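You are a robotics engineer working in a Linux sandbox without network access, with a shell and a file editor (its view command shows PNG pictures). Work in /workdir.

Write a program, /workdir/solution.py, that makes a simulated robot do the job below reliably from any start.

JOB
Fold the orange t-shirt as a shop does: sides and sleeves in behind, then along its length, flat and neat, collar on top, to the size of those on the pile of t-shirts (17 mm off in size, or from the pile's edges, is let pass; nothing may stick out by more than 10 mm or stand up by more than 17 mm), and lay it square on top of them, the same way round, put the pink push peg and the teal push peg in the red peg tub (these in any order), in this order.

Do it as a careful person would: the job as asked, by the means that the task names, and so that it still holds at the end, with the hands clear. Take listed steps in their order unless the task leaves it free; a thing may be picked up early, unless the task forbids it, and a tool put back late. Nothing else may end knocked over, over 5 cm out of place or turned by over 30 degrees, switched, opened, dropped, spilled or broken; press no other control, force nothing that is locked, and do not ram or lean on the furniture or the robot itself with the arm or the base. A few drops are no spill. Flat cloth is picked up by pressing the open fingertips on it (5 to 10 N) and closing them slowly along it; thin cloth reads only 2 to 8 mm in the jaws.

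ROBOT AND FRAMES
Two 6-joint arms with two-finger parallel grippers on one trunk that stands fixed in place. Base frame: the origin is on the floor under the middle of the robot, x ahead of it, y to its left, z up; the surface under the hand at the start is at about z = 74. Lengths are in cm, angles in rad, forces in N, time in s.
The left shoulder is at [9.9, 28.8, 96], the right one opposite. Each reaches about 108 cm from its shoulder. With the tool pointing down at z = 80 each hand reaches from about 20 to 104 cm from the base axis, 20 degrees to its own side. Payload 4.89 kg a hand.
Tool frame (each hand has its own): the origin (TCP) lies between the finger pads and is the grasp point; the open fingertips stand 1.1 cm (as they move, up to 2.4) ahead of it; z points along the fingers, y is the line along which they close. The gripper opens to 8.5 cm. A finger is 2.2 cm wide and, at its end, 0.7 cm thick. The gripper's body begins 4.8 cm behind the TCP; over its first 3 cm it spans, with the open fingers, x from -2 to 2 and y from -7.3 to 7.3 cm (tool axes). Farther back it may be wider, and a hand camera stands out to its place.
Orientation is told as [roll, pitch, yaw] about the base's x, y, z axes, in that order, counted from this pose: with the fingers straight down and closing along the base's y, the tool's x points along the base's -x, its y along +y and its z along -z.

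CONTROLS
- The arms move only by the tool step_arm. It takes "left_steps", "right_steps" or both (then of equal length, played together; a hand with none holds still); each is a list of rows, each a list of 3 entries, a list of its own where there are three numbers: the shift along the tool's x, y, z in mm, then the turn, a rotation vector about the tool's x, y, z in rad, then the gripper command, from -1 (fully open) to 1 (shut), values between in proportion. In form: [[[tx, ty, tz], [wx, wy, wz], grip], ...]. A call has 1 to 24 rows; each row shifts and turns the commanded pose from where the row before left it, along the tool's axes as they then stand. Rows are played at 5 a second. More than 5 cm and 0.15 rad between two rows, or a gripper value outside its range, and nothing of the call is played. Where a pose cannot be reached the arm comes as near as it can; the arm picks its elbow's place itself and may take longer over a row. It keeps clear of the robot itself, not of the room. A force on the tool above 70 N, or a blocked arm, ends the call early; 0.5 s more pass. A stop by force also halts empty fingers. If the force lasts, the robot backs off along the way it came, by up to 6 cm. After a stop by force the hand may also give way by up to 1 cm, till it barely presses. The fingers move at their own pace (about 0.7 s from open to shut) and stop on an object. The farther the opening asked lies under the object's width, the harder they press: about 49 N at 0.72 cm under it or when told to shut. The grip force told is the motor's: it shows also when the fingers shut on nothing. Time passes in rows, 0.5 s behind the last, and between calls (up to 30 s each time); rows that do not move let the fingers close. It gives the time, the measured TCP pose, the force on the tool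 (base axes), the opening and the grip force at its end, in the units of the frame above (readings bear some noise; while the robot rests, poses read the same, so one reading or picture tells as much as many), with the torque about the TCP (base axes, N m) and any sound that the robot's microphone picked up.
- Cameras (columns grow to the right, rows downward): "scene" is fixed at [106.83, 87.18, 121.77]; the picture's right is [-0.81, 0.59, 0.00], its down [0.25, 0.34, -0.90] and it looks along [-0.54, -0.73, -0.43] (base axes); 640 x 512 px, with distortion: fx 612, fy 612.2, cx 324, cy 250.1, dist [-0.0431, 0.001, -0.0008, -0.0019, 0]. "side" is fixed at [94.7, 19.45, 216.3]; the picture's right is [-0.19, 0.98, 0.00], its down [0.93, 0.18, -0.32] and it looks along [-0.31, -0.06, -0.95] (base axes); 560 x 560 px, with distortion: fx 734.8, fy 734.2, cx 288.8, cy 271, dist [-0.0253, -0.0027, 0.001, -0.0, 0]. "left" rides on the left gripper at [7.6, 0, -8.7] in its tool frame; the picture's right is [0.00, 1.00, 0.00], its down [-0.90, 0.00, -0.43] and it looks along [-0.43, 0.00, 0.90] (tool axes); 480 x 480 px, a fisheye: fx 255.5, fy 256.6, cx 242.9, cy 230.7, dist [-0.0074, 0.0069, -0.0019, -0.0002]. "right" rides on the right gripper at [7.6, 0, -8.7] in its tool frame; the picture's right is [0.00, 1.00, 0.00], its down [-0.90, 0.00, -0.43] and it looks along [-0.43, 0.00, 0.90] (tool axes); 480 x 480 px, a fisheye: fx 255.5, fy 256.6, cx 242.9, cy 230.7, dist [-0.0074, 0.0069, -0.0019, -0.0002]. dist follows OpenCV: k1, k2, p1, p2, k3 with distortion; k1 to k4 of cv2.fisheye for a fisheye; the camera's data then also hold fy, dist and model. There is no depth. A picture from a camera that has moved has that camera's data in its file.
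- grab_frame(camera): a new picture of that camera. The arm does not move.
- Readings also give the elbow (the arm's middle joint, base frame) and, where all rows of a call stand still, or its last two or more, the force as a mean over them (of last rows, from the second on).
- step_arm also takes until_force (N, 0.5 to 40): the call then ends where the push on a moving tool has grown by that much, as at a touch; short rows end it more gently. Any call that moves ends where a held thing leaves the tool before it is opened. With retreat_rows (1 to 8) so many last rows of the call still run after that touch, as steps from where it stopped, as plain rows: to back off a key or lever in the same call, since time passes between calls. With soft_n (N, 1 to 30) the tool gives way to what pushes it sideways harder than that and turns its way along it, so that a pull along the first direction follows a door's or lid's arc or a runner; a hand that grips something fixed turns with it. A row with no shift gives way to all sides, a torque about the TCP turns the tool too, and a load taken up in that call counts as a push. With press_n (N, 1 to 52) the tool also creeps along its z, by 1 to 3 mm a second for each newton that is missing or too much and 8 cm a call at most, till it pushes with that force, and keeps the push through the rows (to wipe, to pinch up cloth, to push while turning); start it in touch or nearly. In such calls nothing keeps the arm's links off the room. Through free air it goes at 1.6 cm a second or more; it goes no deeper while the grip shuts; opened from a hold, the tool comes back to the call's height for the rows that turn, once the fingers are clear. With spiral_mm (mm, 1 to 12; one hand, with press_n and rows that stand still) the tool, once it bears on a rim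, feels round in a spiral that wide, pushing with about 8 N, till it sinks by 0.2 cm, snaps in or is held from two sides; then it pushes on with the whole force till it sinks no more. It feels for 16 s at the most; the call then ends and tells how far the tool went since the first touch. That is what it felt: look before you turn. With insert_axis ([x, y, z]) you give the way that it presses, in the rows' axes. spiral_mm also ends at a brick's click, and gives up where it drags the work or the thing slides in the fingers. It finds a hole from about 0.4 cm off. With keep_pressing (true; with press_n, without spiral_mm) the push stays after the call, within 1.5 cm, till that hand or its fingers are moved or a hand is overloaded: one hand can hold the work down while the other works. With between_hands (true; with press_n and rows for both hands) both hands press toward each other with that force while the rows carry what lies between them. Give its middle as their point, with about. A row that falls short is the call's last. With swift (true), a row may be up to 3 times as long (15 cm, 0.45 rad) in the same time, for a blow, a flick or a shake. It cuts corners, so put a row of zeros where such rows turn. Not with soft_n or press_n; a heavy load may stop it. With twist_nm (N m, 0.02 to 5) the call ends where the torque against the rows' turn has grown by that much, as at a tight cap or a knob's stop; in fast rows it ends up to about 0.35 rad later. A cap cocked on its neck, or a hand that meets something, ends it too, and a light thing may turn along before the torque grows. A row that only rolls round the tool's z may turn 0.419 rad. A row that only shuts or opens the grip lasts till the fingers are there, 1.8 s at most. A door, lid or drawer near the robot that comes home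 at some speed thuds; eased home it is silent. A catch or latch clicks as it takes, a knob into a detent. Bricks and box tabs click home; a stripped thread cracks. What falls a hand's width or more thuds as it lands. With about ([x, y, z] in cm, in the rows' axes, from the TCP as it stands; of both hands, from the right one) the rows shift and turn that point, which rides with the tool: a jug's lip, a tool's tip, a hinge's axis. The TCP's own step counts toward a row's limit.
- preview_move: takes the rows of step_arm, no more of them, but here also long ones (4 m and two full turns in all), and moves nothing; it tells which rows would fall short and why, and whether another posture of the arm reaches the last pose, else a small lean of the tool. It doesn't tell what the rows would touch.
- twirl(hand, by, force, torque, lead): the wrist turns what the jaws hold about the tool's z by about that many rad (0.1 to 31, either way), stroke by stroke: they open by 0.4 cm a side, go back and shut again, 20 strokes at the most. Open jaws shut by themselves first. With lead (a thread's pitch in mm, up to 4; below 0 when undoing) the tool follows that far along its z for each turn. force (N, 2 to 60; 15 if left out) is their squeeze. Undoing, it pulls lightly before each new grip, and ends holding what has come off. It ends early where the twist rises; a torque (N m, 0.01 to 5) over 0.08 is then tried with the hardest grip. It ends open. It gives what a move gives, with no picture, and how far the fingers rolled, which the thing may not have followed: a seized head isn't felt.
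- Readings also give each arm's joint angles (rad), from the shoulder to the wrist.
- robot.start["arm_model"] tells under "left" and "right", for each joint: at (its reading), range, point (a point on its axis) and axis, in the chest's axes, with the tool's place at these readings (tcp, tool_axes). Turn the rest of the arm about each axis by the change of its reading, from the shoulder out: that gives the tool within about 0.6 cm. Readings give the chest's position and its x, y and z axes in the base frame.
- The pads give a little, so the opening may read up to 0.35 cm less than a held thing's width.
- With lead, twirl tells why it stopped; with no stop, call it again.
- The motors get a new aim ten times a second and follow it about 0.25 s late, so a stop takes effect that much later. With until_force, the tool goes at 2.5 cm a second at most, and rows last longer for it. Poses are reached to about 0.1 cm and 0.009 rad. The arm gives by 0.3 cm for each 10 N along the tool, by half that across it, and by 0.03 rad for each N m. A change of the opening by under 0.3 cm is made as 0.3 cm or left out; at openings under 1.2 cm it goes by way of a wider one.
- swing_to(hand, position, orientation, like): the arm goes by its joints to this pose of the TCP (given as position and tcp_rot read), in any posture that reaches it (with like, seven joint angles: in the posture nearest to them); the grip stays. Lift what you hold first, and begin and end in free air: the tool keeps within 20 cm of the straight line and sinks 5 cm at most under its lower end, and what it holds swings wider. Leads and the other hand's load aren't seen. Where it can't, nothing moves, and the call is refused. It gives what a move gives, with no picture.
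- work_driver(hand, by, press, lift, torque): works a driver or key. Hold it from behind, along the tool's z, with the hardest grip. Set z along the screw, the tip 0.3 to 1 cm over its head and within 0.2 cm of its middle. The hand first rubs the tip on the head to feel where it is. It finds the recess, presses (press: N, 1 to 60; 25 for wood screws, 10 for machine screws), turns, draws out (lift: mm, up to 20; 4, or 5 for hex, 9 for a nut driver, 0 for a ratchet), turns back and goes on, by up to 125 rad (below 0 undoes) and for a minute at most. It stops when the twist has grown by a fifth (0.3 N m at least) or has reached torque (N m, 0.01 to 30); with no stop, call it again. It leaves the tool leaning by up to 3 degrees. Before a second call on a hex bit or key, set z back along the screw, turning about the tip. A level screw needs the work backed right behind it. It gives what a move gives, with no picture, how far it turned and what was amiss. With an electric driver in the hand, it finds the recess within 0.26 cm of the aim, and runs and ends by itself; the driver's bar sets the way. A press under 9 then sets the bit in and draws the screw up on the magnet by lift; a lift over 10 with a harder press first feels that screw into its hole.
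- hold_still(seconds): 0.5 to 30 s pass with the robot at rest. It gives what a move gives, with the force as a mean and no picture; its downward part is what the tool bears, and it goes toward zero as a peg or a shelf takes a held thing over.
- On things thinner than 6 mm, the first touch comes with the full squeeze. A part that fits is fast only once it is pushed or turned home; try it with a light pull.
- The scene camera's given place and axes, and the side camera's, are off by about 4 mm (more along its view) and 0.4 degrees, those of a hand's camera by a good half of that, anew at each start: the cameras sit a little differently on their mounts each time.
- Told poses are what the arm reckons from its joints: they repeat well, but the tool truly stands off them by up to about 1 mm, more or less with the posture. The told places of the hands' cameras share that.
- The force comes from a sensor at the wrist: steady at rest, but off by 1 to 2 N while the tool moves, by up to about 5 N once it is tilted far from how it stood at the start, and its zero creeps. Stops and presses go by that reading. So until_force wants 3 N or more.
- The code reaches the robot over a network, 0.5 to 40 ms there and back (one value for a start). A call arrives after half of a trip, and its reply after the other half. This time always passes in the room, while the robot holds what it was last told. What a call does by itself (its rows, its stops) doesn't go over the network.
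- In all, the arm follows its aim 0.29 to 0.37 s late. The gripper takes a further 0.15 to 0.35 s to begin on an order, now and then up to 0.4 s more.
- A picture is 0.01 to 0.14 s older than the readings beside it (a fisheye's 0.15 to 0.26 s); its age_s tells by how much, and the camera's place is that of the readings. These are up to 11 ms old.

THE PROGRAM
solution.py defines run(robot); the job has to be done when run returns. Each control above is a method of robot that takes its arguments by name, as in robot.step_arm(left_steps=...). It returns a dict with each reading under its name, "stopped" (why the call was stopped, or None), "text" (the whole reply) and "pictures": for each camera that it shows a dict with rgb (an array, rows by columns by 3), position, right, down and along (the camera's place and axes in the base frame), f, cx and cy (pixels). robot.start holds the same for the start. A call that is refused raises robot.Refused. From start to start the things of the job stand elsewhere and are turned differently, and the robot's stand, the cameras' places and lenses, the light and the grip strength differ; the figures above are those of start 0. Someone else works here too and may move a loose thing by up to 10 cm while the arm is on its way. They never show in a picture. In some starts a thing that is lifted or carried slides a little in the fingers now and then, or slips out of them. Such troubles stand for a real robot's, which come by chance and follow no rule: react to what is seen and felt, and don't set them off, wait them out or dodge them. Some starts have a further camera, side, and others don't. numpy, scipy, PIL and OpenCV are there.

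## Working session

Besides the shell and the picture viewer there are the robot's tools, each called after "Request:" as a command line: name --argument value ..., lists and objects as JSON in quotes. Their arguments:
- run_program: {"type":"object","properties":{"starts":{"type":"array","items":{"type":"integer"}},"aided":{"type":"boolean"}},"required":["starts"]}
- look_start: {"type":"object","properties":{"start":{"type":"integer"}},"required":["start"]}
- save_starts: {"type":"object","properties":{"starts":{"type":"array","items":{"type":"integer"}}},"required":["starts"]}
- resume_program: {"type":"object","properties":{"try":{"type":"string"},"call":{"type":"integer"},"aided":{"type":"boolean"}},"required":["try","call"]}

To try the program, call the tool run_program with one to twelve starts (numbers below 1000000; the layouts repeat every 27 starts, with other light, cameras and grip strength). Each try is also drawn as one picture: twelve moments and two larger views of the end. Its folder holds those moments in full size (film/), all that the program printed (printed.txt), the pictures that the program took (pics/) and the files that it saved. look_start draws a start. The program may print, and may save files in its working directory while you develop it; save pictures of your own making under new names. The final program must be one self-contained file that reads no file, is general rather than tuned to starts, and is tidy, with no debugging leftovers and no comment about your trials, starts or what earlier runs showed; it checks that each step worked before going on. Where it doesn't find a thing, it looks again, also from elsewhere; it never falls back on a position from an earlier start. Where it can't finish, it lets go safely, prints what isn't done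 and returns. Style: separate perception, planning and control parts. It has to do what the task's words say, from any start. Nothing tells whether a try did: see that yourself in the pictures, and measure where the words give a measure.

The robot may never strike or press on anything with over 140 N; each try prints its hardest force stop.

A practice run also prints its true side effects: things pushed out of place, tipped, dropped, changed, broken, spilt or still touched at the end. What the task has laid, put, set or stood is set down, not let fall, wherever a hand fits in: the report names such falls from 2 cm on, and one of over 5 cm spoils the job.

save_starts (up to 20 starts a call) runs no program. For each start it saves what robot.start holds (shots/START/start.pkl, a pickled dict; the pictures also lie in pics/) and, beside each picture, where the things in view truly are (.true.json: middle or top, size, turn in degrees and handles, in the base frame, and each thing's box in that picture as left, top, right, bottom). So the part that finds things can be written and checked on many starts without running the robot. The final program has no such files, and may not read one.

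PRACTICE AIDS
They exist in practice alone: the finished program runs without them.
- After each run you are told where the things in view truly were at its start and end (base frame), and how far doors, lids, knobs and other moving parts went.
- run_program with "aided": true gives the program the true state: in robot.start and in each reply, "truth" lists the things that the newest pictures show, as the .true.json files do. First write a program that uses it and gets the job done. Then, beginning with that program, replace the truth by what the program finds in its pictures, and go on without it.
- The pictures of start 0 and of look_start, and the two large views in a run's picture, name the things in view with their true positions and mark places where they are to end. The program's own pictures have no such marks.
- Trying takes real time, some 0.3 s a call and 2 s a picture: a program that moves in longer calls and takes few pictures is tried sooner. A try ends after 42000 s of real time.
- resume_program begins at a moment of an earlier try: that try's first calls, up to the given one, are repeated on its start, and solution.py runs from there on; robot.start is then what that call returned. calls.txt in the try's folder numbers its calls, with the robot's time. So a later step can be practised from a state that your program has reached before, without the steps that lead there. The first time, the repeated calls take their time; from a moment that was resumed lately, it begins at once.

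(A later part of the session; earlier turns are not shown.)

```bash
cd /workdir; cat dev/fold0.py dev/lay0.py dev/e5.py; cat dev/fake.py
```

```text
OTHER={'left':'right','right':'left'}; T0=time.time()
def pinch(b,hands,w0,shift=None,force=7,n=6):
    Z=[[0,0,0],[0,0,0]]
    b.raw('press',**{h+'_steps':[Z+[gcmd(w0)]]*5 for h in hands},press_n=force)
    ws=list(np.linspace(w0,1.4,n)[1:])+[0.35,0,0]; rows={}
    for h in hands:
        R=b.pose(h)[1]; prev=w0; rr=[]
        for w in ws:
            d=(shift[h] if shift else np.zeros(3))*(prev-max(w,.35))/(w0-.35); prev=max(w,.35)
            rr.append([(R.T@d*10+[0.02,0,0]).tolist(),[0,0,0],gcmd(w if w>1 else 0)])
        rows[h+'_steps']=rr; b.w[h]=0
    b.raw('pinch',**rows,press_n=force)
def show(b,tag,F,*cams):
    import pickle
    ps=b.pic(*cams); o,u,v=F
    for c,p in zip(cams,ps):
        cv2.imwrite(f'x_{tag}_{c}.png',p['rgb'][...,::-1]); json.dump({k:(x.tolist() if hasattr(x,'tolist') else x) for k,x in p.items() if k!='rgb'},open(f'x_{tag}_{c}.json','w'))
    t=thing(b.truth,'orange t-shirt'); L=lambda q:[round(float((np.array(q)-o)@e),1) for e in(u,v,UP)]
    if t: log('#',tag,'T%d'%(time.time()-T0),'own',[L(q) for q in t['own_corners']],'cor',[L(q) for q in t['corners']],'neck',L(t['neck']),'mid',L(t['centre']),'top %.1f'%(t['top_z']-o[2]),t['lies_open'],{k:x for k,x in t.items() if k not in('name','centre','corners','top_z','own_corners','lies_open','neck')})
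    return t
def seqs(f,l):
    l=[f(*x) for x in l]; return {k:[x[k] for x in l] for k in l[0]}
def side_fold(b,F,h,tag,a=9.6,w0=3.2,roll=.5,nroll=.3,pitch=0,H=16,D=15,over=1.5,slack=0,uf=40,un=2,pull=0):
    o,u,v=F; sg=SIDE[h]; yaw=np.arctan2(u[1],u[0]); n=OTHER[h]
    P=lambda a_,c,z:o+a_*u+sg*c*v+z*UP
    def both(c,z,r,w,e=0):
        return {h:tip(P(uf+e*pull,c,z+1.1*np.sin(pitch)),turn(u,-sg*r*roll)@turn(v,-pitch)@down(yaw),w),n:tip(P(un-e*pull,c,z),turn(u,-sg*r*nroll)@down(yaw),w)}
    b.go(seqs(both,[(a,12,0,w0),(a,.6,0,w0)]),tag='above')
    s=(w0-.35)/2
    pinch(b,[h,n],w0,{k:-sg*v*s for k in SIDE})
    c=a-s
    b.go(seqs(both,[(c-.12*D,.3*H,.3,0,1),(c-.35*D,.62*H,.6,0,1),(c-.65*D,.87*H,1,0,1),(c-D,H,1,0,1)]),step=3,tag='lift'); show(b,tag+'1',F,'left','right','scene','side')
    b.go(seqs(both,[(c-D,H-2.5,1,0,1),(c-7-slack,7,1,0,1)]),step=2.,tag='lay'); show(b,tag+'2',F,'scene','side')
    b.go(seqs(both,[(c-2.5-slack,2.5,1,0,1),(c-.5,1.4,1,0,1),(c+over,1.3,1,0,1)]),step=1.6,tag='lay'); show(b,tag+'3',F,'side')
    c+=over
    b.go(seqs(both,[(c,1.4,1,2,1),(c+.05,1.45,1,2,1),(c+.1,1.5,1,2,1),(c+2,4,1,2,1),(c+3,9,.7,2,1)]),step=3,tag='open')
    b.go({h:(P(14,20,28),down(yaw),8.5),n:(P(10,-16,28),down(yaw),8.5)},step=4.8,tag='park'); return show(b,tag+'4',F,'left','right','scene','side')
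def frame_from_side(t,sg):
    c=np.array(t['own_corners']); hem,sl=(c[0],c[3]) if sg>0 else (c[1],c[2])
    d=sl-hem; yaw=np.arctan2(d[1],d[0])-sg*np.arctan2(8.6,34.7)
    u=np.array([np.cos(yaw),np.sin(yaw),0]); v=np.cross(UP,u); o=hem-sg*16.65*v; o[2]=74
    return o,u,v
def frame_panel(t,F):
    c=np.array(sorted(t['corners'],key=lambda q:q@F[1])); o=(c[0]+c[1])/2; o[2]=74
    d=(c[2]+c[3])/2-o; d[2]=0; u=d/np.linalg.norm(d); return o,u,np.cross(UP,u)
def cross(F,h,a,c,z,r,w,lean=0):
    o,u,v=F; s=SIDE[h]; yaw=np.arctan2(u[1],u[0])
    return tip(o+a*u+c*v+z*UP,turn(v,-r)@turn(u,-s*lean)@down(yaw-s*np.pi/2),w)
def on_pile(b,F,PF,depth,tilt=.7):
    o,u,v=F; w=b.w['right']
    f=lambda a,z,r=tilt,w=0:{'right':cross(PF,'right',a,0,z,r,w)}
    b.go(seqs(f,[(21,25,.5)]),step=4,tag='carry'); show(b,'P1',PF,'left','right','scene','side')
    b.go(seqs(f,[(21,19.5),(depth+9,8)]),step=2.2,tag='lay'); show(b,'P2',PF,'scene','side')
    b.go(seqs(f,[(depth+3.5,3),(depth+1.5,1.8),(depth,1.6)]),step=1.8,tag='lay'); show(b,'P3',PF,'right','scene','side')
    b.go(seqs(f,[(depth,1.6,tilt,2.6),(depth-.05,1.65,tilt,2.6),(depth-.1,1.7,tilt,2.6),(depth-3,3.5,tilt,2.6),(depth-4,9,tilt,2.6)]),step=2.5,tag='open')
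    b.go({'right':(PF[0]+6*PF[1]+26*UP,down(np.arctan2(PF[1][1],PF[1][0]))@turn([0,1,0],-.3),8.5)},step=4.8,tag='park'); show(b,'P4',PF,'left','right','scene','side')
EX=np.array([1.,0,0]); EY=np.array([0,1.,0])
def pair(c,Q,r,w,g,lean,hands):
    return {h:tip(c+SIDE[h]*g*Q[:,1],Q@turn(EY,-r)@turn(EX,-SIDE[h]*lean[h])@down(-SIDE[h]*np.pi/2),w) for h in hands}
def move_pair(b,keys,g,lean,hands,step=3,tag='',w=0):
    paths={h:[] for h in hands}
    for (c0,Q0,r0),(c1,Q1,r1) in zip(keys,keys[1:]):
        rv=Rot.from_matrix(Q0.T@Q1).as_rotvec(); A=pair(c0,Q0,r0,w,g,lean,hands); B=pair(c1,Q1,r1,w,g,lean,hands)
        n=max(1,*[int(np.ceil(max(np.linalg.norm(A[h][0]-B[h][0])/step,Rot.from_matrix(A[h][1].T@B[h][1]).magnitude()/.125))) for h in hands])
        for t in np.arange(1,n+1)/n:
            for h,x in pair(c0+t*(c1-c0),Q0@Rot.from_rotvec(rv*t).as_matrix(),r0+t*(r1-r0),w,g,lean,hands).items(): paths[h].append(x)
    b.play(paths,tag)
def lay_keys(PF,phi,r0,r1,drag,sag=.1,reach=19.7,depth=1.6):
    o,u,v=PF; d=-np.cos(phi)*u-np.sin(phi)*v; ax=-np.cross(UP,d); Q=np.column_stack([u,v,UP])
    hinge=o+(depth+reach)*u+9*v+.3*UP; keys=[]
    for th in np.radians([90,77,64,51,38,25,12,0]):
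        M=turn(ax,th); a=o+depth*u+.3*UP-hinge; al=(a@ax)*ax; f=th/(np.pi/2)
        keys.append((hinge+al+(1-sag*np.sin(2*th))*(M@(a-al))+1.3*(1-f)*UP-d*drag*f,M@Q,th+r1+(r0-r1)*f))
    return keys
def length_fold(b,F,PF,phi=0,one=False,um=20.5,w0=4,g=7.1,lean=None,r0=.7,r1=.7,drag=2.5,sag=.1,spread=.1):
    o,u,v=F; Q=np.column_stack([u,v,UP]); hands=list(SIDE); lean=lean or {'left':.4,'right':.1}
    f=lambda z:{h:(lambda x:(x[0]+UP*1.1*np.sin(lean[h]),x[1],x[2]))(x) for h,x in pair(o+um*u+z*UP,Q,0,w0,g,lean,hands).items()}
    b.go(seqs(f,[(14,),(1.1,)]),step=4.8,tag='above'); pinch(b,hands,w0); show(b,'C0',F,'left','right','scene','side')
    H=turn(v,np.pi/2)@Q; g+=spread
    K=[(o+um*u+.6*UP,H,np.pi/2),(o+(um+1)*u+8*UP,H,np.pi/2+.1),(o+(um+2)*u+24*UP,H,np.pi/2+.35)]
    move_pair(b,K,g,lean,hands,2.8,'lift'); show(b,'C1',F,'left','right','scene','side')
    L=lay_keys(PF,phi,r0,r1,drag,sag); c,Qs,r=L[0]
    mid=(np.array([*(K[-1][0][:2]),c[2]+2.5]),turn(u,-phi)@H,r-.1)
    move_pair(b,[K[-1],mid],g,lean,hands,3,'up')
    if one:
        p,R=b.pose('left'); z=R[:,2]
        b.go({'left':[(p,R,2.5),(p-.05*z,R,2.5),(p-.1*z,R,2.5),(p-5*z,R,2.5),(p-8*z+14*v,R,2.5)]},tag='free'); hands=['right']
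    show(b,'C2',F,*hands,'scene','side')
    move_pair(b,[mid,(c+2.5*UP,Qs,r),L[0]],g,lean,hands,3.2,'carry'); show(b,'P1',PF,*hands,'scene','side')
    move_pair(b,L[:5],g,lean,hands,2.4,'lay'); show(b,'P2',PF,*hands,'scene','side')
    move_pair(b,L[4:],g,lean,hands,1.8,'lay'); show(b,'P3',PF,*hands,'scene','side')
    go={}
    for h in hands:
        p,R=b.pose(h); z=R[:,2]; go[h]=[(p,R,2.6),(p-.05*z,R,2.6),(p-.1*z,R,2.6),(p-3.5*z-1*PF[1],R,2.6),(p-9*z+2*UP,R,2.6)]
    b.go(go,step=2.5,tag='open')
    b.go({'left':(np.array([50,5,102.]),down(-1.),8.5)},step=4.8,tag='park')
    b.go({'right':(PF[0]+9*PF[1]+27*UP,down(np.arctan2(PF[1][1],PF[1][0]))@turn([0,1,0],.1),8.5)},step=4.8,tag='park'); show(b,'P4',PF,'right','scene','side')
VAR={ # left start x: pile, pitches, lay params
50.0:((66,-40),(0,0),dict()),                 #5
60.79:((70,-34),(.15,.45),dict(drag=5,sag=.05)),  #20
66.87:((69,-42),(0,0),dict(phi=.2,drag=1)),   #25
69.34:((70,-43),(0,0),dict(phi=.45)),         #21
65.24:((70,-48),(0,.1),dict(phi=.63)),        #18
51.73:((73,-47),(0,.1),dict(phi=.63,one=True,lean={'left':.1,'right':.1})), #7
55.46:((77,-43),(0,.2),dict(phi=.63,one=True,drag=5,sag=.05,g=7.6,lean={'left':.1,'right':.4})), #13
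52.04:((73,-40),(0,.3),dict(phi=.75,one=True,w0=6,drag=4,lean={'left':.1,'right':.25})), #0
}
def run(robot):
    b=Bot(robot); pile,pit,kw=VAR[robot.start['left_position'][0]]
    F=shirt_frame(thing(robot.start['truth'],'orange t-shirt'))
    t=side_fold(b,F,'left','A',pitch=pit[0],D=15.5,over=2.5,roll=.65,slack=.5,uf=40.3,pull=.15)
    F=frame_from_side(t,-1)
    t=side_fold(b,F,'right','B',pitch=pit[1],D=16.5,over=1.5,roll=.65,slack=.5,uf=40.3,pull=.15)
    F=frame_panel(t,F)
    b.go({'right':(np.array([pile[0]-3,pile[1],105.]),None,8.5)},step=4.8); show(b,'look',F,'right'); p=thing(b.truth,'folded blue t-shirt'); log(p)
    y=np.radians(p['yaw']+90); pu=np.array([np.cos(y),np.sin(y),0]); PF=(np.array([*p['centre'][:2],80.2])-11.45*pu,pu,np.cross(UP,pu))
    json.dump([x.tolist() for x in PF],open('pf.json','w'))
    length_fold(b,F,PF,**kw)
"""kinematics-only stand-in: checks row limits and arm stretch of solution.py"""
import sys,pickle,os,numpy as np,importlib.util
sys.path.insert(0,'/workdir/dev'); from lib0 import *; from layouts import layout; from reach1 import pile_of
class Fake:
    class Refused(Exception): pass
    def __init__(s,i):
        s.start=pickle.load(open(f'/workdir/shots/{i}/start.pkl','rb')); L=layout(i); c,y,_=pile_of(i)
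        L['folded blue t-shirt']={'name':'folded blue t-shirt','centre':[*c,79.2],'yaw':y-90}; s.start['truth']=list(L.values()); s.cur=dict(s.start); s.worst=[]; s.t=0
    def step_arm(s,**kw):
        s.cur=dict(s.cur); wo=0
        for h in SIDE:
            if h+'_steps' not in kw: continue
            p=np.array(s.cur[h+'_position']); R=rpy(s.cur[h+'_tcp_rot']); n=len(kw[h+'_steps']); assert n<=24
            for t,w,g in kw[h+'_steps']:
                assert np.linalg.norm(t)<=50 and np.linalg.norm(w)<=.15,(t,w)
                p=p+R@t/10; R=R@Rot.from_rotvec(w).as_matrix(); wo=max(wo,stretch(h,p,R))
            s.cur[h+'_position']=p.round(2).tolist(); s.cur[h+'_tcp_rot']=Rot.from_matrix(R@R0).as_euler('xyz').round(3).tolist()
        s.t+=.5+.2*n; s.cur['clock']=s.t
        if wo>80.5: s.worst.append((round(s.t),round(float(wo),1)))
        return s.cur
    def grab_frame(s,camera): return s.start
os.makedirs('/tmp/fk',exist_ok=True); os.chdir('/tmp/fk')
sp=importlib.util.spec_from_file_location('sol','/workdir/solution.py'); m=importlib.util.module_from_spec(sp); sp.loader.exec_module(m)
for i in map(int,sys.argv[1:]):
    f=Fake(i); m.run(f); print(i,'t',round(f.t),f.worst)
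```

```bash
cd /workdir; sed -i 's/^50.0:((66,-40),(0,0)/50.0:((66,-40),(0,.12)/; s/^60.79:((70,-34),(.15,.45)/60.79:((70,-34),(.27,.55)/; s/^66.87:((69,-42),(0,0)/66.87:((69,-42),(0,.2)/; s/^65.24:((70,-48),(0,.1)/65.24:((70,-48),(.15,.1)/' dev/e5.py; cat dev/lib0.py dev/fold0.py dev/lay0.py dev/e5.py > solution.py; python3 dev/fake.py 5 20 25 21 18 7 13 0
```

```text
5 t 62 []
20 t 62 []
25 t 62 []
21 t 64 []
18 t 63 []
7 t 65 []
13 t 65 []
0 t 66 []
```

Request:
run_program --starts '[5,20,25,21,18,7,13,0]' --aided true

```text
start 5: the program ran to its end; ended at 78 s after 78 calls; force stops 0; side effects: none; picture: runs/008_start5/film.png
truly, at the start (base frame, cm): orange t-shirt middle [68.6, 5.1, 74.2], its own corners (two of the hem, then the upper outer ends) [[43.6, 18.8, 74.2], [47.7, -14.3, 74.2], [83.1, -18.6, 74.3], [76.9, 31.5, 74.3]], the middle of its top edge [88.7, 7.5, 74.2], 100% lying open; pink push peg middle [56.0, 49.1, 74.8], turned -80.0 degrees; red peg tub top [77.8, 42.5, 74.4], turned -104.0 degrees; teal push peg middle [64.8, -17.4, 74.8], turned -157.0 degrees; red peg tub middle [77.8, 42.5, 76.5], turned -104.0 degrees; folded blue t-shirt middle [65.6, -40.3, 79.2], turned -60.0 degrees; folded yellow t-shirt middle [65.8, -40.0, 77.1], turned -59.0 degrees
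truly, at the end (base frame, cm): orange t-shirt middle [65.1, -40.2, 81.4], its own corners (two of the hem, then the upper outer ends) [[69.4, -28.6, 80.8], [76.6, -43.0, 81.1], [69.4, -35.6, 81.3], [71.5, -36.9, 80.8]], the middle of its top edge [75.0, -34.3, 80.4], 33% lying open; pink push peg middle [56.0, 49.1, 74.8], turned -80.0 degrees; red peg tub top [77.8, 42.5, 74.4], turned -104.0 degrees; teal push peg middle [64.8, -17.4, 74.8], turned -157.0 degrees; folded blue t-shirt middle [65.6, -40.3, 79.2], turned -60.0 degrees; folded yellow t-shirt middle [65.8, -40.0, 77.1], turned -59.0 degrees; folded green t-shirt middle [65.7, -40.9, 75.0], turned -62.0 degrees

start 20: the program ran to its end; ended at 82 s after 78 calls; force stops 0; side effects: none; picture: runs/008_start20/film.png
truly, at the start (base frame, cm): orange t-shirt middle [79.6, 4.4, 74.2], its own corners (two of the hem, then the upper outer ends) [[55.3, 19.3, 74.2], [57.8, -13.9, 74.2], [92.9, -19.9, 74.3], [89.2, 30.4, 74.3]], the middle of its top edge [99.8, 5.9, 74.2], 100% lying open; pink push peg middle [55.5, 46.5, 74.8], turned 155.0 degrees; red peg tub top [79.0, 42.2, 74.4], turned -111.0 degrees; teal push peg middle [48.1, -26.5, 74.8], turned -82.0 degrees; red peg tub middle [79.0, 42.2, 76.5], turned -111.0 degrees; folded blue t-shirt middle [70.1, -34.0, 79.2], turned -91.0 degrees; folded yellow t-shirt middle [70.7, -33.5, 77.1], turned -90.0 degrees; folded green t-shirt middle [70.1, -34.3, 75.0], turned -93.0 degrees
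truly, at the end (base frame, cm): orange t-shirt middle [69.6, -33.4, 81.4], its own corners (two of the hem, then the upper outer ends) [[79.1, -25.1, 80.4], [78.8, -40.5, 81.1], [75.1, -32.0, 81.4], [76.9, -31.7, 81.1]], the middle of its top edge [81.1, -34.1, 80.4], 33% lying open; pink push peg middle [55.5, 46.5, 74.8], turned 155.0 degrees; red peg tub top [79.0, 42.2, 74.4], turned -111.0 degrees; teal push peg middle [48.1, -26.5, 74.8], turned -82.0 degrees; folded blue t-shirt middle [70.1, -34.0, 79.2], turned -91.0 degrees; folded yellow t-shirt middle [70.7, -33.5, 77.1], turned -90.0 degrees; folded green t-shirt middle [70.1, -34.3, 75.0], turned -93.0 degrees

start 25: the program ran to its end; ended at 78 s after 78 calls; force stops 0; side effects: none; picture: runs/008_start25/film.png
truly, at the start (base frame, cm): orange t-shirt middle [70.6, 2.0, 74.2], its own corners (two of the hem, then the upper outer ends) [[45.1, 14.8, 74.2], [50.3, -18.1, 74.2], [85.9, -21.1, 74.3], [78.0, 28.7, 74.3]], the middle of its top edge [90.6, 5.2, 74.2], 100% lying open; pink push peg middle [64.9, 44.3, 74.8], turned 128.0 degrees; red peg tub top [59.6, 26.4, 74.4], turned -89.0 degrees; teal push peg middle [48.1, -37.8, 74.8], turned 18.0 degrees; red peg tub middle [59.6, 26.4, 76.5], turned -89.0 degrees; folded blue t-shirt middle [68.7, -42.5, 79.2], turned -93.0 degrees; folded yellow t-shirt middle [69.2, -42.2, 77.1], turned -92.0 degrees; folded green t-shirt middle [68.6, -43.0, 75.0], turned -95.0 degrees
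truly, at the end (base frame, cm): orange t-shirt middle [67.4, -42.0, 81.5], its own corners (two of the hem, then the upper outer ends) [[78.0, -37.6, 81.1], [74.2, -48.4, 80.7], [73.3, -40.6, 81.6], [74.8, -41.9, 81.2]], the middle of its top edge [79.0, -43.0, 80.4], 31% lying open; pink push peg middle [64.9, 44.3, 74.8], turned 128.0 degrees; red peg tub top [59.6, 26.4, 74.4], turned -89.0 degrees; teal push peg middle [48.1, -37.8, 74.8], turned 18.0 degrees; folded blue t-shirt middle [68.7, -42.5, 79.2], turned -93.0 degrees; folded yellow t-shirt middle [69.2, -42.2, 77.1], turned -92.0 degrees; folded green t-shirt middle [68.6, -43.0, 75.0], turned -95.0 degrees; red peg tub middle [59.6, 26.4, 76.5], turned -89.0 degrees

start 21: the program ran to its end; ended at 85 s after 78 calls; force stops 0; side effects: none; picture: runs/008_start21/film.png
truly, at the start (base frame, cm): orange t-shirt middle [67.2, 2.4, 74.2], its own corners (two of the hem, then the upper outer ends) [[42.0, 15.7, 74.2], [46.5, -17.3, 74.2], [82.0, -21.1, 74.3], [75.2, 28.9, 74.3]], the middle of its top edge [87.3, 5.1, 74.2], 100% lying open; pink push peg middle [48.4, 26.7, 74.8], turned 62.0 degrees; red peg tub top [63.1, 36.4, 74.4], turned -87.0 degrees; teal push peg middle [56.0, -22.7, 74.8], turned -6.0 degrees; red peg tub middle [63.1, 36.4, 76.5], turned -87.0 degrees; folded blue t-shirt middle [70.5, -43.4, 79.2], turned -110.0 degrees; folded yellow t-shirt middle [71.0, -43.2, 77.1], turned -109.0 degrees; folded green t-shirt middle [70.3, -43.4, 75.0], turned -112.0 degrees
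truly, at the end (base frame, cm): orange t-shirt middle [70.0, -41.7, 81.6], its own corners (two of the hem, then the upper outer ends) [[82.7, -38.1, 81.1], [71.9, -50.5, 80.6], [76.0, -41.4, 81.3], [79.6, -41.7, 80.8]], the middle of its top edge [80.7, -45.4, 80.4], 30% lying open; pink push peg middle [48.4, 26.7, 74.8], turned 62.0 degrees; red peg tub top [63.1, 36.4, 74.4], turned -87.0 degrees; teal push peg middle [56.0, -22.7, 74.8], turned -6.0 degrees; folded blue t-shirt middle [70.5, -43.4, 79.2], turned -110.0 degrees; folded yellow t-shirt middle [71.0, -43.2, 77.1], turned -109.0 degrees; folded green t-shirt middle [70.3, -43.4, 75.0], turned -112.0 degrees; red peg tub middle [63.1, 36.4, 76.5], turned -87.0 degrees

start 18: the program ran to its end; ended at 79 s after 78 calls; force stops 0; side effects: none; picture: runs/008_start18/film.png
truly, at the start (base frame, cm): orange t-shirt middle [73.6, -4.9, 74.2], its own corners (two of the hem, then the upper outer ends) [[48.6, 8.8, 74.2], [52.7, -24.3, 74.2], [88.1, -28.6, 74.3], [81.9, 21.5, 74.3]], the middle of its top edge [93.7, -2.5, 74.2], 100% lying open; pink push peg middle [59.1, 25.6, 74.8], turned -120.0 degrees; red peg tub top [76.7, 36.0, 74.4], turned -127.0 degrees; teal push peg middle [68.5, -26.1, 74.8], turned 161.0 degrees; red peg tub middle [76.7, 36.0, 76.5], turned -127.0 degrees; folded blue t-shirt middle [69.5, -47.5, 79.2], turned -82.0 degrees
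truly, at the end (base frame, cm): orange t-shirt middle [67.3, -45.9, 81.3], its own corners (two of the hem, then the upper outer ends) [[75.2, -35.5, 78.0], [71.3, -50.3, 80.4], [71.1, -43.2, 80.7], [75.2, -38.7, 80.7]], the middle of its top edge [78.8, -44.5, 80.4], 30% lying open; pink push peg middle [59.1, 25.6, 74.8], turned -120.0 degrees; red peg tub top [76.7, 36.0, 74.4], turned -127.0 degrees; teal push peg middle [68.5, -26.1, 74.8], turned 161.0 degrees; folded blue t-shirt middle [69.5, -47.5, 79.2], turned -82.0 degrees; folded yellow t-shirt middle [70.2, -46.4, 77.1], turned -80.0 degrees; folded green t-shirt middle [69.7, -47.1, 75.0], turned -83.0 degrees

start 7: the program ran to its end; ended at 74 s after 75 calls; force stops 0; side effects: none; picture: runs/008_start7/film.png
truly, at the start (base frame, cm): orange t-shirt middle [72.5, -3.7, 74.2], its own corners (two of the hem, then the upper outer ends) [[46.7, 8.5, 74.2], [52.7, -24.3, 74.2], [88.3, -26.5, 74.3], [79.2, 23.2, 74.3]], the middle of its top edge [92.5, 0.0, 74.2], 100% lying open; pink push peg middle [50.5, 42.0, 74.8], turned 116.0 degrees; red peg tub top [56.1, 25.1, 74.4], turned -108.0 degrees; teal push peg middle [48.3, -32.7, 74.8], turned 98.0 degrees; red peg tub middle [56.1, 25.1, 76.5], turned -108.0 degrees; folded blue t-shirt middle [72.8, -46.8, 79.2], turned -70.0 degrees; folded yellow t-shirt middle [73.1, -46.4, 77.1], turned -69.0 degrees; folded green t-shirt middle [72.8, -46.9, 75.0], turned -71.0 degrees
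truly, at the end (base frame, cm): orange t-shirt middle [71.1, -45.2, 81.5], its own corners (two of the hem, then the upper outer ends) [[79.2, -33.3, 78.8], [76.5, -46.7, 80.4], [74.0, -41.9, 82.7], [69.6, -29.8, 74.3]], the middle of its top edge [80.3, -45.1, 80.4], 28% lying open; pink push peg middle [50.5, 42.0, 74.8], turned 116.0 degrees; red peg tub top [56.1, 25.1, 74.4], turned -108.0 degrees; teal push peg middle [48.3, -32.7, 74.8], turned 98.0 degrees; folded blue t-shirt middle [72.7, -46.8, 79.2], turned -70.0 degrees; folded yellow t-shirt middle [73.1, -46.4, 77.1], turned -69.0 degrees; folded green t-shirt middle [72.8, -46.9, 75.0], turned -71.0 degrees; red peg tub middle [56.1, 25.1, 76.5], turned -108.0 degrees

start 13: the program crashed; ended at 71 s after 66 calls; force stops 0; side effects: kaos is still touched; picture: runs/008_start13/film.png
truly, at the start (base frame, cm): orange t-shirt middle [73.6, 0.1, 74.2], its own corners (two of the hem, then the upper outer ends) [[48.6, 13.8, 74.2], [52.6, -19.3, 74.2], [88.1, -23.6, 74.3], [81.9, 26.5, 74.3]], the middle of its top edge [93.7, 2.5, 74.2], 100% lying open; pink push peg middle [65.1, 23.0, 74.8], turned 18.0 degrees; red peg tub top [73.7, 40.9, 74.4], turned -101.0 degrees; teal push peg middle [58.5, -38.5, 74.8], turned 85.0 degrees; red peg tub middle [73.7, 40.9, 76.5], turned -101.0 degrees; folded blue t-shirt middle [76.8, -43.2, 79.2], turned -59.0 degrees; folded yellow t-shirt middle [76.9, -43.0, 77.1], turned -58.0 degrees
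truly, at the end (base frame, cm): orange t-shirt middle [83.7, -25.2, 93.6], its own corners (two of the hem, then the upper outer ends) [[83.3, -27.7, 78.4], [86.0, -29.1, 88.9], [86.0, -23.0, 90.4], [76.7, -25.2, 75.0]], the middle of its top edge [88.7, -26.5, 87.0], 13% lying open; pink push peg middle [65.1, 23.0, 74.8], turned 18.0 degrees; red peg tub top [73.7, 40.9, 74.4], turned -101.0 degrees; teal push peg middle [58.5, -38.5, 74.8], turned 85.0 degrees; red peg tub middle [73.7, 40.9, 76.5], turned -101.0 degrees; folded blue t-shirt middle [76.8, -43.2, 79.2], turned -59.0 degrees; folded yellow t-shirt middle [76.9, -43.0, 77.1], turned -58.0 degrees; folded green t-shirt middle [76.8, -43.8, 75.0], turned -61.0 degrees
Traceback (most recent call last):
  File "solution.py", line 181, in run
    length_fold(b,F,PF,**kw)
    ~~~~~~~~~~~^^^^^^^^^^^^^
  File "solution.py", line 154, in length_fold
    move_pair(b,L[4:],g,lean,hands,1.8,'lay'); show(b,'P3',PF,*hands,'scene','side')
    ~~~~~~~~~^^^^^^^^^^^^^^^^^^^^^^^^^^^^^^^^
  File "solution.py", line 130, in move_pair
    b.play(paths,tag)
    ~~~~~~^^^^^^^^^^^
  File "solution.py", line 27, in play
    s.last=s.r.step_arm(**{h+'_steps':r[i:i+24] for h,r in rows.items()},**kw)
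           ~~~~~~~~~~~~^^^^^^^^^^^^^^^^^^^^^^^^^^^^^^^^^^^^^^^^^^^^^^^^^^^^^^^
Refused: row 1 steps farther than a row can; nothing moved

start 0: the program crashed; ended at 66 s after 66 calls; force stops 0; side effects: kaos is still touched; picture: runs/008_start0/film.png
truly, at the start (base frame, cm): orange t-shirt middle [72.7, 5.3, 74.2], its own corners (two of the hem, then the upper outer ends) [[47.7, 19.0, 74.2], [51.7, -14.0, 74.2], [87.1, -18.4, 74.3], [81.1, 31.7, 74.3]], the middle of its top edge [92.8, 7.7, 74.2], 100% lying open; pink push peg middle [55.0, 38.9, 74.8], turned 28.0 degrees; red peg tub top [71.6, 47.3, 74.4], turned -126.0 degrees; teal push peg middle [51.9, -24.8, 74.8], turned -50.0 degrees; red peg tub middle [71.6, 47.3, 76.5], turned -126.0 degrees
truly, at the end (base frame, cm): orange t-shirt middle [77.2, -22.0, 94.0], its own corners (two of the hem, then the upper outer ends) [[78.0, -19.7, 78.9], [82.8, -25.0, 90.3], [78.7, -21.3, 90.6], [72.6, -23.0, 74.9]], the middle of its top edge [82.8, -23.2, 87.6], 13% lying open; pink push peg middle [55.0, 38.9, 74.8], turned 28.0 degrees; red peg tub top [71.6, 47.3, 74.4], turned -126.0 degrees; teal push peg middle [51.9, -24.8, 74.8], turned -50.0 degrees; red peg tub middle [71.6, 47.3, 76.5], turned -126.0 degrees; folded blue t-shirt middle [73.6, -40.4, 79.2], turned -60.0 degrees; folded yellow t-shirt middle [73.7, -40.1, 77.1], turned -58.0 degrees; folded green t-shirt middle [73.6, -40.9, 75.0], turned -61.0 degrees
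Traceback (most recent call last):
  File "solution.py", line 181, in run
    length_fold(b,F,PF,**kw)
    ~~~~~~~~~~~^^^^^^^^^^^^^
  File "solution.py", line 154, in length_fold
    move_pair(b,L[4:],g,lean,hands,1.8,'lay'); show(b,'P3',PF,*hands,'scene','side')
    ~~~~~~~~~^^^^^^^^^^^^^^^^^^^^^^^^^^^^^^^^
  File "solution.py", line 130, in move_pair
    b.play(paths,tag)
    ~~~~~~^^^^^^^^^^^
  File "solution.py", line 27, in play
    s.last=s.r.step_arm(**{h+'_steps':r[i:i+24] for h,r in rows.items()},**kw)
           ~~~~~~~~~~~~^^^^^^^^^^^^^^^^^^^^^^^^^^^^^^^^^^^^^^^^^^^^^^^^^^^^^^^
Refused: row 1 steps farther than a row can; nothing moved
```

```bash
cd /workdir; cat dev/mont.py dev/tops.py dev/geo.py; ls runs/008_start5; for s in 5 20 25 21 18 7; do echo == $s; grep '^#' runs/008_start$s/log.txt | grep -E 'A4|B4|P4' | cut -c1-420; done
```

```text
import sys,cv2,numpy as np,glob
# usage: mont.py run cols size name[:x0,y0,x1,y1] ...
run=glob.glob('/workdir/runs/'+sys.argv[1]+'*')[0]; cols=int(sys.argv[2]); S=int(sys.argv[3]); ims=[]
for a in sys.argv[4:]:
    n,*c=a.split(':'); f=sorted(glob.glob(f'{run}/{n}*' if '/' in n else f'{run}/pics/{n}*.png'))[0]; im=cv2.imread(f)
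    if c: x0,y0,x1,y1=map(int,c[0].split(',')); im=im[y0:y1,x0:x1]
    k=S/max(im.shape[:2]); im=cv2.resize(im,None,fx=k,fy=k,interpolation=cv2.INTER_CUBIC if k>1 else cv2.INTER_AREA)
    cv2.putText(im,f.split('/')[-1][:-4],(3,14),0,.5,(0,255,255),1); ims.append(im)
H=max(i.shape[0] for i in ims); W=max(i.shape[1] for i in ims)
ims=[cv2.copyMakeBorder(i,0,H-i.shape[0],0,W-i.shape[1],0) for i in ims]
while len(ims)%cols: ims.append(ims[0]*0)
cv2.imwrite('/workdir/view/a.jpg',np.vstack([np.hstack(ims[i:i+cols]) for i in range(0,len(ims),cols)]),[1,90])
import sys,glob,numpy as np,cv2
sys.path.insert(0,'/workdir/dev'); from geo import *
# tops.py cols half z  run:file[:x,y] ...   auto-centred on the orange blob
cols=int(sys.argv[1]); half=float(sys.argv[2]); res=half*2/(1520//cols); ims=[]
for a in sys.argv[3:]:
    r,n,z=a.split(':'); z=float(z); f=glob.glob(f'/workdir/runs/{r}/x_{n}.png')[0]; cam=load(f)
    im=topview(cam,(75,-10),0,(38,65),z,.3).astype(float); R,G,B=im[...,0],im[...,1],im[...,2]
    m=((R>1.55*G)&(G>1.45*B)&(R>120)).astype('u1'); m=cv2.morphologyEx(m,cv2.MORPH_CLOSE,np.ones((5,5))); m=cv2.morphologyEx(m,cv2.MORPH_OPEN,np.ones((5,5)))
    k,l,st,ce=cv2.connectedComponentsWithStats(m); j=1+np.argmax(st[1:,4]); 
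    pts=np.argwhere(l==j)[:,::-1].astype('f4'); (cx,cy),(w,h),an=cv2.minAreaRect(pts); an=(an+45)%90-45
    t=grid(topview(cam,(113-cy*.3,55-cx*.3),np.radians(-an),half,z,res),res); cv2.putText(t,r[-7:]+' '+n,(3,14),0,.5,(0,0,255),1); ims.append(t[:1520//cols,:1520//cols])
while len(ims)%cols: ims.append(ims[0]*0)
cv2.imwrite('/workdir/view/a.jpg',np.vstack([np.hstack(ims[i:i+cols]) for i in range(0,len(ims),cols)])[...,::-1],[1,88])
import numpy as np, cv2, pickle, json
def project(cam, P):
    P=np.asarray(P,float); d=P-np.asarray(cam['position'])
    x=d@np.asarray(cam['right']); y=d@np.asarray(cam['down']); z=d@np.asarray(cam['along'])
    k=np.asarray(cam.get('dist',[0]*5),float)
    if cam.get('model')=='fisheye':
        r=np.hypot(x,y)+1e-9; th=np.arctan2(r,z); t2=th*th
        td=th*(1+t2*(k[0]+t2*(k[1]+t2*(k[2]+t2*k[3]))))
        u=x/r*td; v=y/r*td; ok=th<1.15
    else:
        zz=np.maximum(z,1e-3); a=x/zz; b=y/zz; r2=a*a+b*b
        g=1+r2*(k[0]+r2*(k[1]+r2*k[4]))
        u=a*g+2*k[2]*a*b+k[3]*(r2+2*a*a); v=b*g+k[2]*(r2+2*b*b)+2*k[3]*a*b; ok=(z>1)&(r2<1)
    return cam['f']*u+cam['cx'], cam.get('fy',cam['f'])*v+cam['cy'], ok
def topview(cam, c, yaw, half, z, res=0.1):
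    hx,hy=(half,half) if np.isscalar(half) else half
    a=np.arange(hx,-hx,-res); b=np.arange(hy,-hy,-res)
    A,B=np.meshgrid(a,b,indexing='ij')
    P=np.stack([c[0]+A*np.cos(yaw)-B*np.sin(yaw), c[1]+A*np.sin(yaw)+B*np.cos(yaw), np.full_like(A,z)],-1)
    u,v,ok=project(cam,P); u[~ok]=-9
    return cv2.remap(np.ascontiguousarray(cam['rgb']),u.astype('f4'),v.astype('f4'),cv2.INTER_CUBIC)
def load(png):
    cam=json.load(open(png[:-4]+'.json')); cam['rgb']=cv2.imread(png)[...,::-1].copy(); return cam
def grid(im,res=0.1,step=5):
    im=im.copy(); h,w=im.shape[:2]; s=step/res
    for i in np.arange(-20,21):
        y=int(round(h/2+i*s)); x=int(round(w/2+i*s))
        if 0<=y<h: im[y,::3]=(0,0,0) if i else (255,0,255)
        if 0<=x<w: im[::3,x]=(0,0,0) if i else (255,0,255)
    return im
calls.txt
film
film.png
log.txt
pf.json
pics
printed.txt
solution.py
x_A1_left.json
x_A1_left.png
x_A1_right.json
x_A1_right.png
x_A1_scene.json
x_A1_scene.png
x_A1_side.json
x_A1_side.png
x_A2_scene.json
x_A2_scene.png
x_A2_side.json
x_A2_side.png
x_A3_side.json
x_A3_side.png
x_A4_left.json
x_A4_left.png
x_A4_right.json
x_A4_right.png
x_A4_scene.json
x_A4_scene.png
x_A4_side.json
x_A4_side.png
x_B1_left.json
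x_B1_left.png
x_B1_right.json
x_B1_right.png
x_B1_scene.json
x_B1_scene.png
x_B1_side.json
x_B1_side.png
x_B2_scene.json
x_B2_scene.png
x_B2_side.json
x_B2_side.png
x_B3_side.json
x_B3_side.png
x_B4_left.json
x_B4_left.png
x_B4_right.json
x_B4_right.png
x_B4_scene.json
x_B4_scene.png
x_B4_side.json
x_B4_side.png
x_C0_left.json
x_C0_left.png
x_C0_right.json
x_C0_right.png
x_C0_scene.json
x_C0_scene.png
x_C0_side.json
x_C0_side.png
x_C1_left.json
x_C1_left.png
x_C1_right.json
x_C1_right.png
x_C1_scene.json
x_C1_scene.png
x_C1_side.json
x_C1_side.png
x_C2_left.json
x_C2_left.png
x_C2_right.json
x_C2_right.png
x_C2_scene.json
x_C2_scene.png
x_C2_side.json
x_C2_side.png
x_P1_left.json
x_P1_left.png
x_P1_right.json
x_P1_right.png
x_P1_scene.json
x_P1_scene.png
x_P1_side.json
x_P1_side.png
x_P2_left.json
x_P2_left.png
x_P2_right.json
x_P2_right.png
x_P2_scene.json
x_P2_scene.png
x_P2_side.json
x_P2_side.png
x_P3_left.json
x_P3_left.png
x_P3_right.json
x_P3_right.png
x_P3_scene.json
x_P3_scene.png
x_P3_side.json
x_P3_side.png
x_P4_right.json
x_P4_right.png
x_P4_scene.json
x_P4_scene.png
x_P4_side.json
x_P4_side.png
x_look_right.json
x_look_right.png
== 5
# A4 T707 own [[0.3, 5.8, 0.2], [0.6, -14.3, 0.3], [35.3, -22.5, 0.2], [34.8, -2.9, 0.1]] cor [[35.3, -22.5, 0.2], [42.5, 11.6, 1.3], [0.5, 11.8, 1.7], [0.6, -14.3, 0.3]] neck [43.6, 2.9, 0.2] mid [23.6, -0.5, 0.4] top 2.0 0.8 {}
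# B4 T1244 own [[0.0, 1.2, 0.2], [0.2, -5.2, 0.1], [34.9, 3.7, 0.6], [34.2, -7.1, 0.1]] cor [[42.1, -10.6, 1.1], [42.0, 8.1, 0.7], [0.0, 7.9, 1.0], [0.2, -10.8, 0.5]] neck [43.0, -0.8, 0.2] mid [23.1, -1.4, 0.6] top 1.9 0.55 {}
# P4 T2439 own [[20.6, 8.2, 0.6], [19.6, -7.8, 0.9], [17.1, 2.2, 1.1], [18.3, -0.0, 0.6]] cor [[21.6, -9.9, 1.7], [20.2, 12.2, -0.3], [0.9, 9.4, 1.9], [0.7, -8.9, 2.7]] neck [22.6, 0.5, 0.2] mid [11.1, 0.3, 1.2] top 3.4 0.33 {}
== 20
# A4 T716 own [[-0.2, 5.9, 0.2], [-0.3, -14.3, 0.2], [34.3, -23.2, 0.2], [34.6, -3.1, 0.1]] cor [[34.3, -23.2, 0.2], [41.9, 11.5, 0.8], [0.1, 11.7, 0.7], [-0.3, -14.3, 0.2]] neck [43.1, 1.9, 0.2] mid [23.0, -0.8, 0.4] top 2.0 0.8 {}
# B4 T1258 own [[0.1, 3.0, 0.2], [-0.0, -4.8, 0.1], [34.7, 3.9, 0.6], [34.9, -5.9, 0.1]] cor [[41.9, -10.6, 0.6], [41.9, 8.3, 1.0], [0.3, 8.6, 0.9], [0.3, -10.8, 0.3]] neck [42.9, -0.9, 0.2] mid [23.2, -1.0, 0.6] top 2.3 0.55 {}
# P4 T2518 own [[20.3, 9.1, 0.2], [20.3, -6.3, 0.9], [16.4, 2.1, 1.2], [18.2, 2.4, 0.9]] cor [[21.3, -10.5, 2.0], [19.6, 12.7, 0.0], [1.3, 9.6, 2.1], [0.7, -9.4, 2.1]] neck [22.5, 0.1, 0.2] mid [10.9, 0.6, 1.2] top 3.5 0.33 {}
== 25
# A4 T675 own [[0.2, 5.8, 0.2], [0.4, -14.3, 0.4], [34.9, -22.7, 0.2], [34.4, -2.9, 0.1]] cor [[34.9, -22.7, 0.2], [42.5, 11.4, 1.3], [0.5, 11.8, 1.7], [0.4, -14.3, 0.4]] neck [43.4, 2.5, 0.2] mid [23.4, -0.6, 0.4] top 1.9 0.8 {}
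# B4 T1236 own [[-0.0, 1.2, 0.2], [0.4, -6.0, 0.2], [34.8, 3.7, 0.5], [34.1, -6.7, 0.1]] cor [[42.1, -10.4, 1.2], [41.9, 8.2, 0.9], [-0.1, 7.8, 1.1], [0.5, -10.5, 2.4]] neck [42.9, -0.6, 0.2] mid [23.1, -1.3, 0.6] top 2.4 0.54 {}
# P4 T2443 own [[20.5, 5.4, 0.9], [17.3, -5.6, 0.5], [15.9, 2.1, 1.4], [17.5, 0.9, 1.0]] cor [[19.7, 11.8, 0.0], [0.9, 9.4, 1.9], [0.1, -9.2, 2.4], [19.8, -9.9, 0.2]] neck [21.8, 0.0, 0.2] mid [10.1, 0.4, 1.3] top 4.4 0.31 {}
== 21
# A4 T846 own [[0.1, 6.0, 0.2], [0.4, -14.3, 0.2], [35.1, -22.6, 0.2], [34.6, -2.9, 0.1]] cor [[35.1, -22.6, 0.2], [42.3, 11.8, 0.9], [0.2, 11.7, 1.9], [0.4, -14.3, 0.2]] neck [43.3, 3.0, 0.2] mid [23.3, -0.5, 0.4] top 1.9 0.81 {}
# B4 T1450 own [[-0.1, 1.5, 0.2], [-0.0, -5.0, 0.2], [34.6, 3.8, 0.5], [34.3, -6.5, 0.1]] cor [[42.0, -10.4, 1.2], [41.9, 8.2, 1.0], [-0.0, 8.0, 1.2], [0.2, -10.7, 0.5]] neck [43.0, -0.7, 0.2] mid [23.1, -1.2, 0.6] top 2.0 0.55 {}
# P4 T2710 own [[21.1, 9.2, 0.9], [15.2, -6.2, 0.4], [15.9, 3.8, 1.1], [19.4, 4.7, 0.6]] cor [[18.9, 13.0, -1.7], [0.7, 9.7, 1.4], [0.7, -8.9, 2.4], [20.0, -8.4, 0.5]] neck [21.7, 1.6, 0.2] mid [10.4, 1.4, 1.4] top 4.8 0.3 {}
== 18
# A4 T668 own [[0.4, 5.7, 0.2], [-0.0, -14.3, 0.3], [34.6, -23.2, 0.2], [34.3, -2.7, 0.1]] cor [[34.6, -23.2, 0.2], [42.3, 11.5, 0.9], [0.4, 11.7, 1.8], [-0.0, -14.3, 0.3]] neck [43.3, 1.9, 0.2] mid [23.3, -0.8, 0.4] top 2.0 0.8 {}
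# B4 T1287 own [[0.1, 1.2, 0.2], [0.2, -4.8, 0.1], [34.9, 3.6, 0.5], [34.6, -6.2, 0.1]] cor [[42.2, -10.6, 1.2], [41.8, 8.8, 0.4], [-0.0, 7.8, 1.1], [0.2, -10.5, 0.2]] neck [43.1, -0.8, 0.2] mid [23.1, -1.3, 0.6] top 2.0 0.55 {}
# P4 T2511 own [[18.8, 11.1, -2.2], [12.8, -3.0, 0.2], [13.6, 4.0, 0.5], [18.3, 7.9, 0.5]] cor [[19.5, -7.3, 0.3], [19.7, 11.4, -1.3], [0.5, 9.3, 2.3], [0.7, -9.0, 2.9]] neck [21.1, 1.7, 0.2] mid [9.5, 1.9, 1.1] top 5.1 0.3 {}
== 7
# A4 T767 own [[0.0, 5.8, 0.2], [0.3, -14.3, 0.3], [35.0, -22.5, 0.2], [34.4, -2.8, 0.1]] cor [[35.0, -22.5, 0.2], [42.3, 11.8, 1.1], [0.3, 11.8, 1.7], [0.3, -14.3, 0.3]] neck [43.4, 2.8, 0.2] mid [23.3, -0.4, 0.4] top 1.9 0.8 {}
# B4 T1361 own [[-0.0, 3.0, 0.2], [-0.0, -2.7, 0.2], [34.7, 4.8, 0.5], [34.3, -5.9, 0.1]] cor [[41.8, -9.1, 0.9], [42.1, 9.5, 0.4], [0.3, 9.9, 0.7], [0.3, -8.5, 0.6]] neck [43.1, 0.7, 0.2] mid [23.1, 0.3, 0.7] top 2.4 0.54 {}
# P4 T2424 own [[22.1, 10.5, -1.4], [15.0, -1.2, 0.2], [14.3, 4.2, 2.5], [14.3, 17.1, -5.9]] cor [[22.1, 10.5, -1.4], [13.2, 17.6, -5.9], [0.7, -9.3, 1.1], [14.9, -8.0, 0.6]] neck [19.1, -1.0, 0.2] mid [10.4, 2.1, 1.3] top 6.2 0.28 {}
```

```bash
cd /workdir; python3 dev/tops.py 3 20 008_start5:P4_right:81.3 008_start20:P4_right:81.3 008_start25:P4_right:81.3 008_start21:P4_right:81.3 008_start18:P4_right:81.3 008_start7:P4_right:81.3
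```

```text
(no output)
```

View /workdir/view/a.jpg

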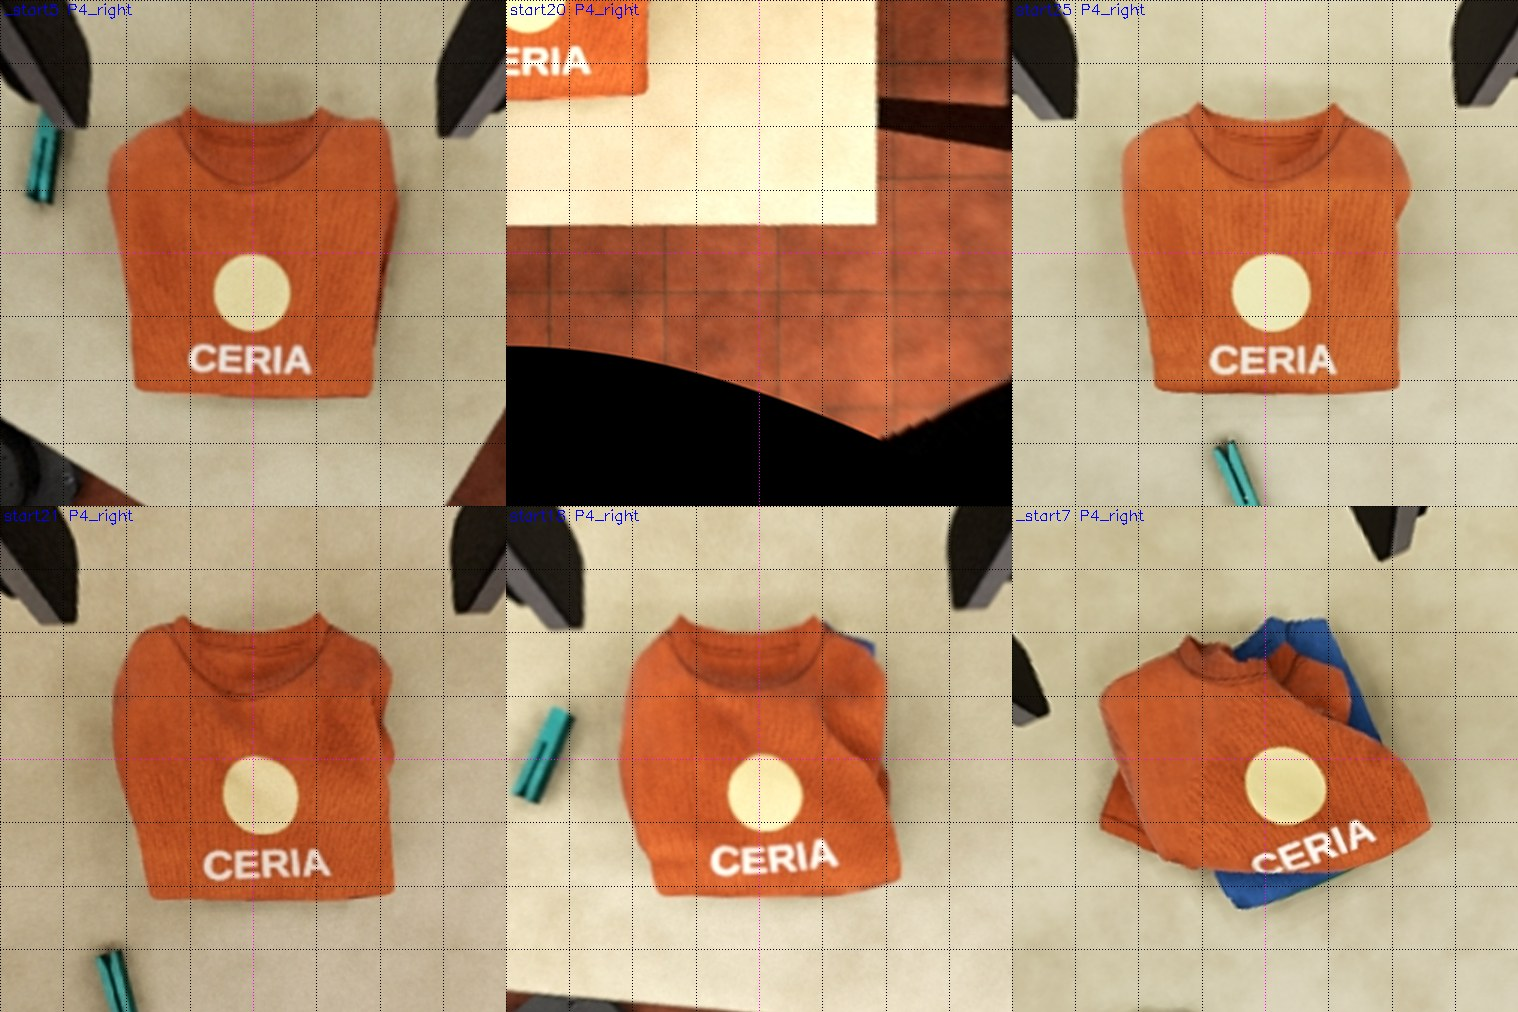

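```bash
cd /workdir; python3 dev/mont.py 008_start5 4 390 ./x_B4_right.png ./x_C0_side.png ./x_C1_scene.png ./x_C1_side.png ./x_C2_scene.png ./x_C2_right.png ./x_P1_scene.png ./x_P1_side.png ./x_P2_scene.png ./x_P3_side.png ./x_P4_scene.png ./x_P4_side.png
```

```text
(no output)
```

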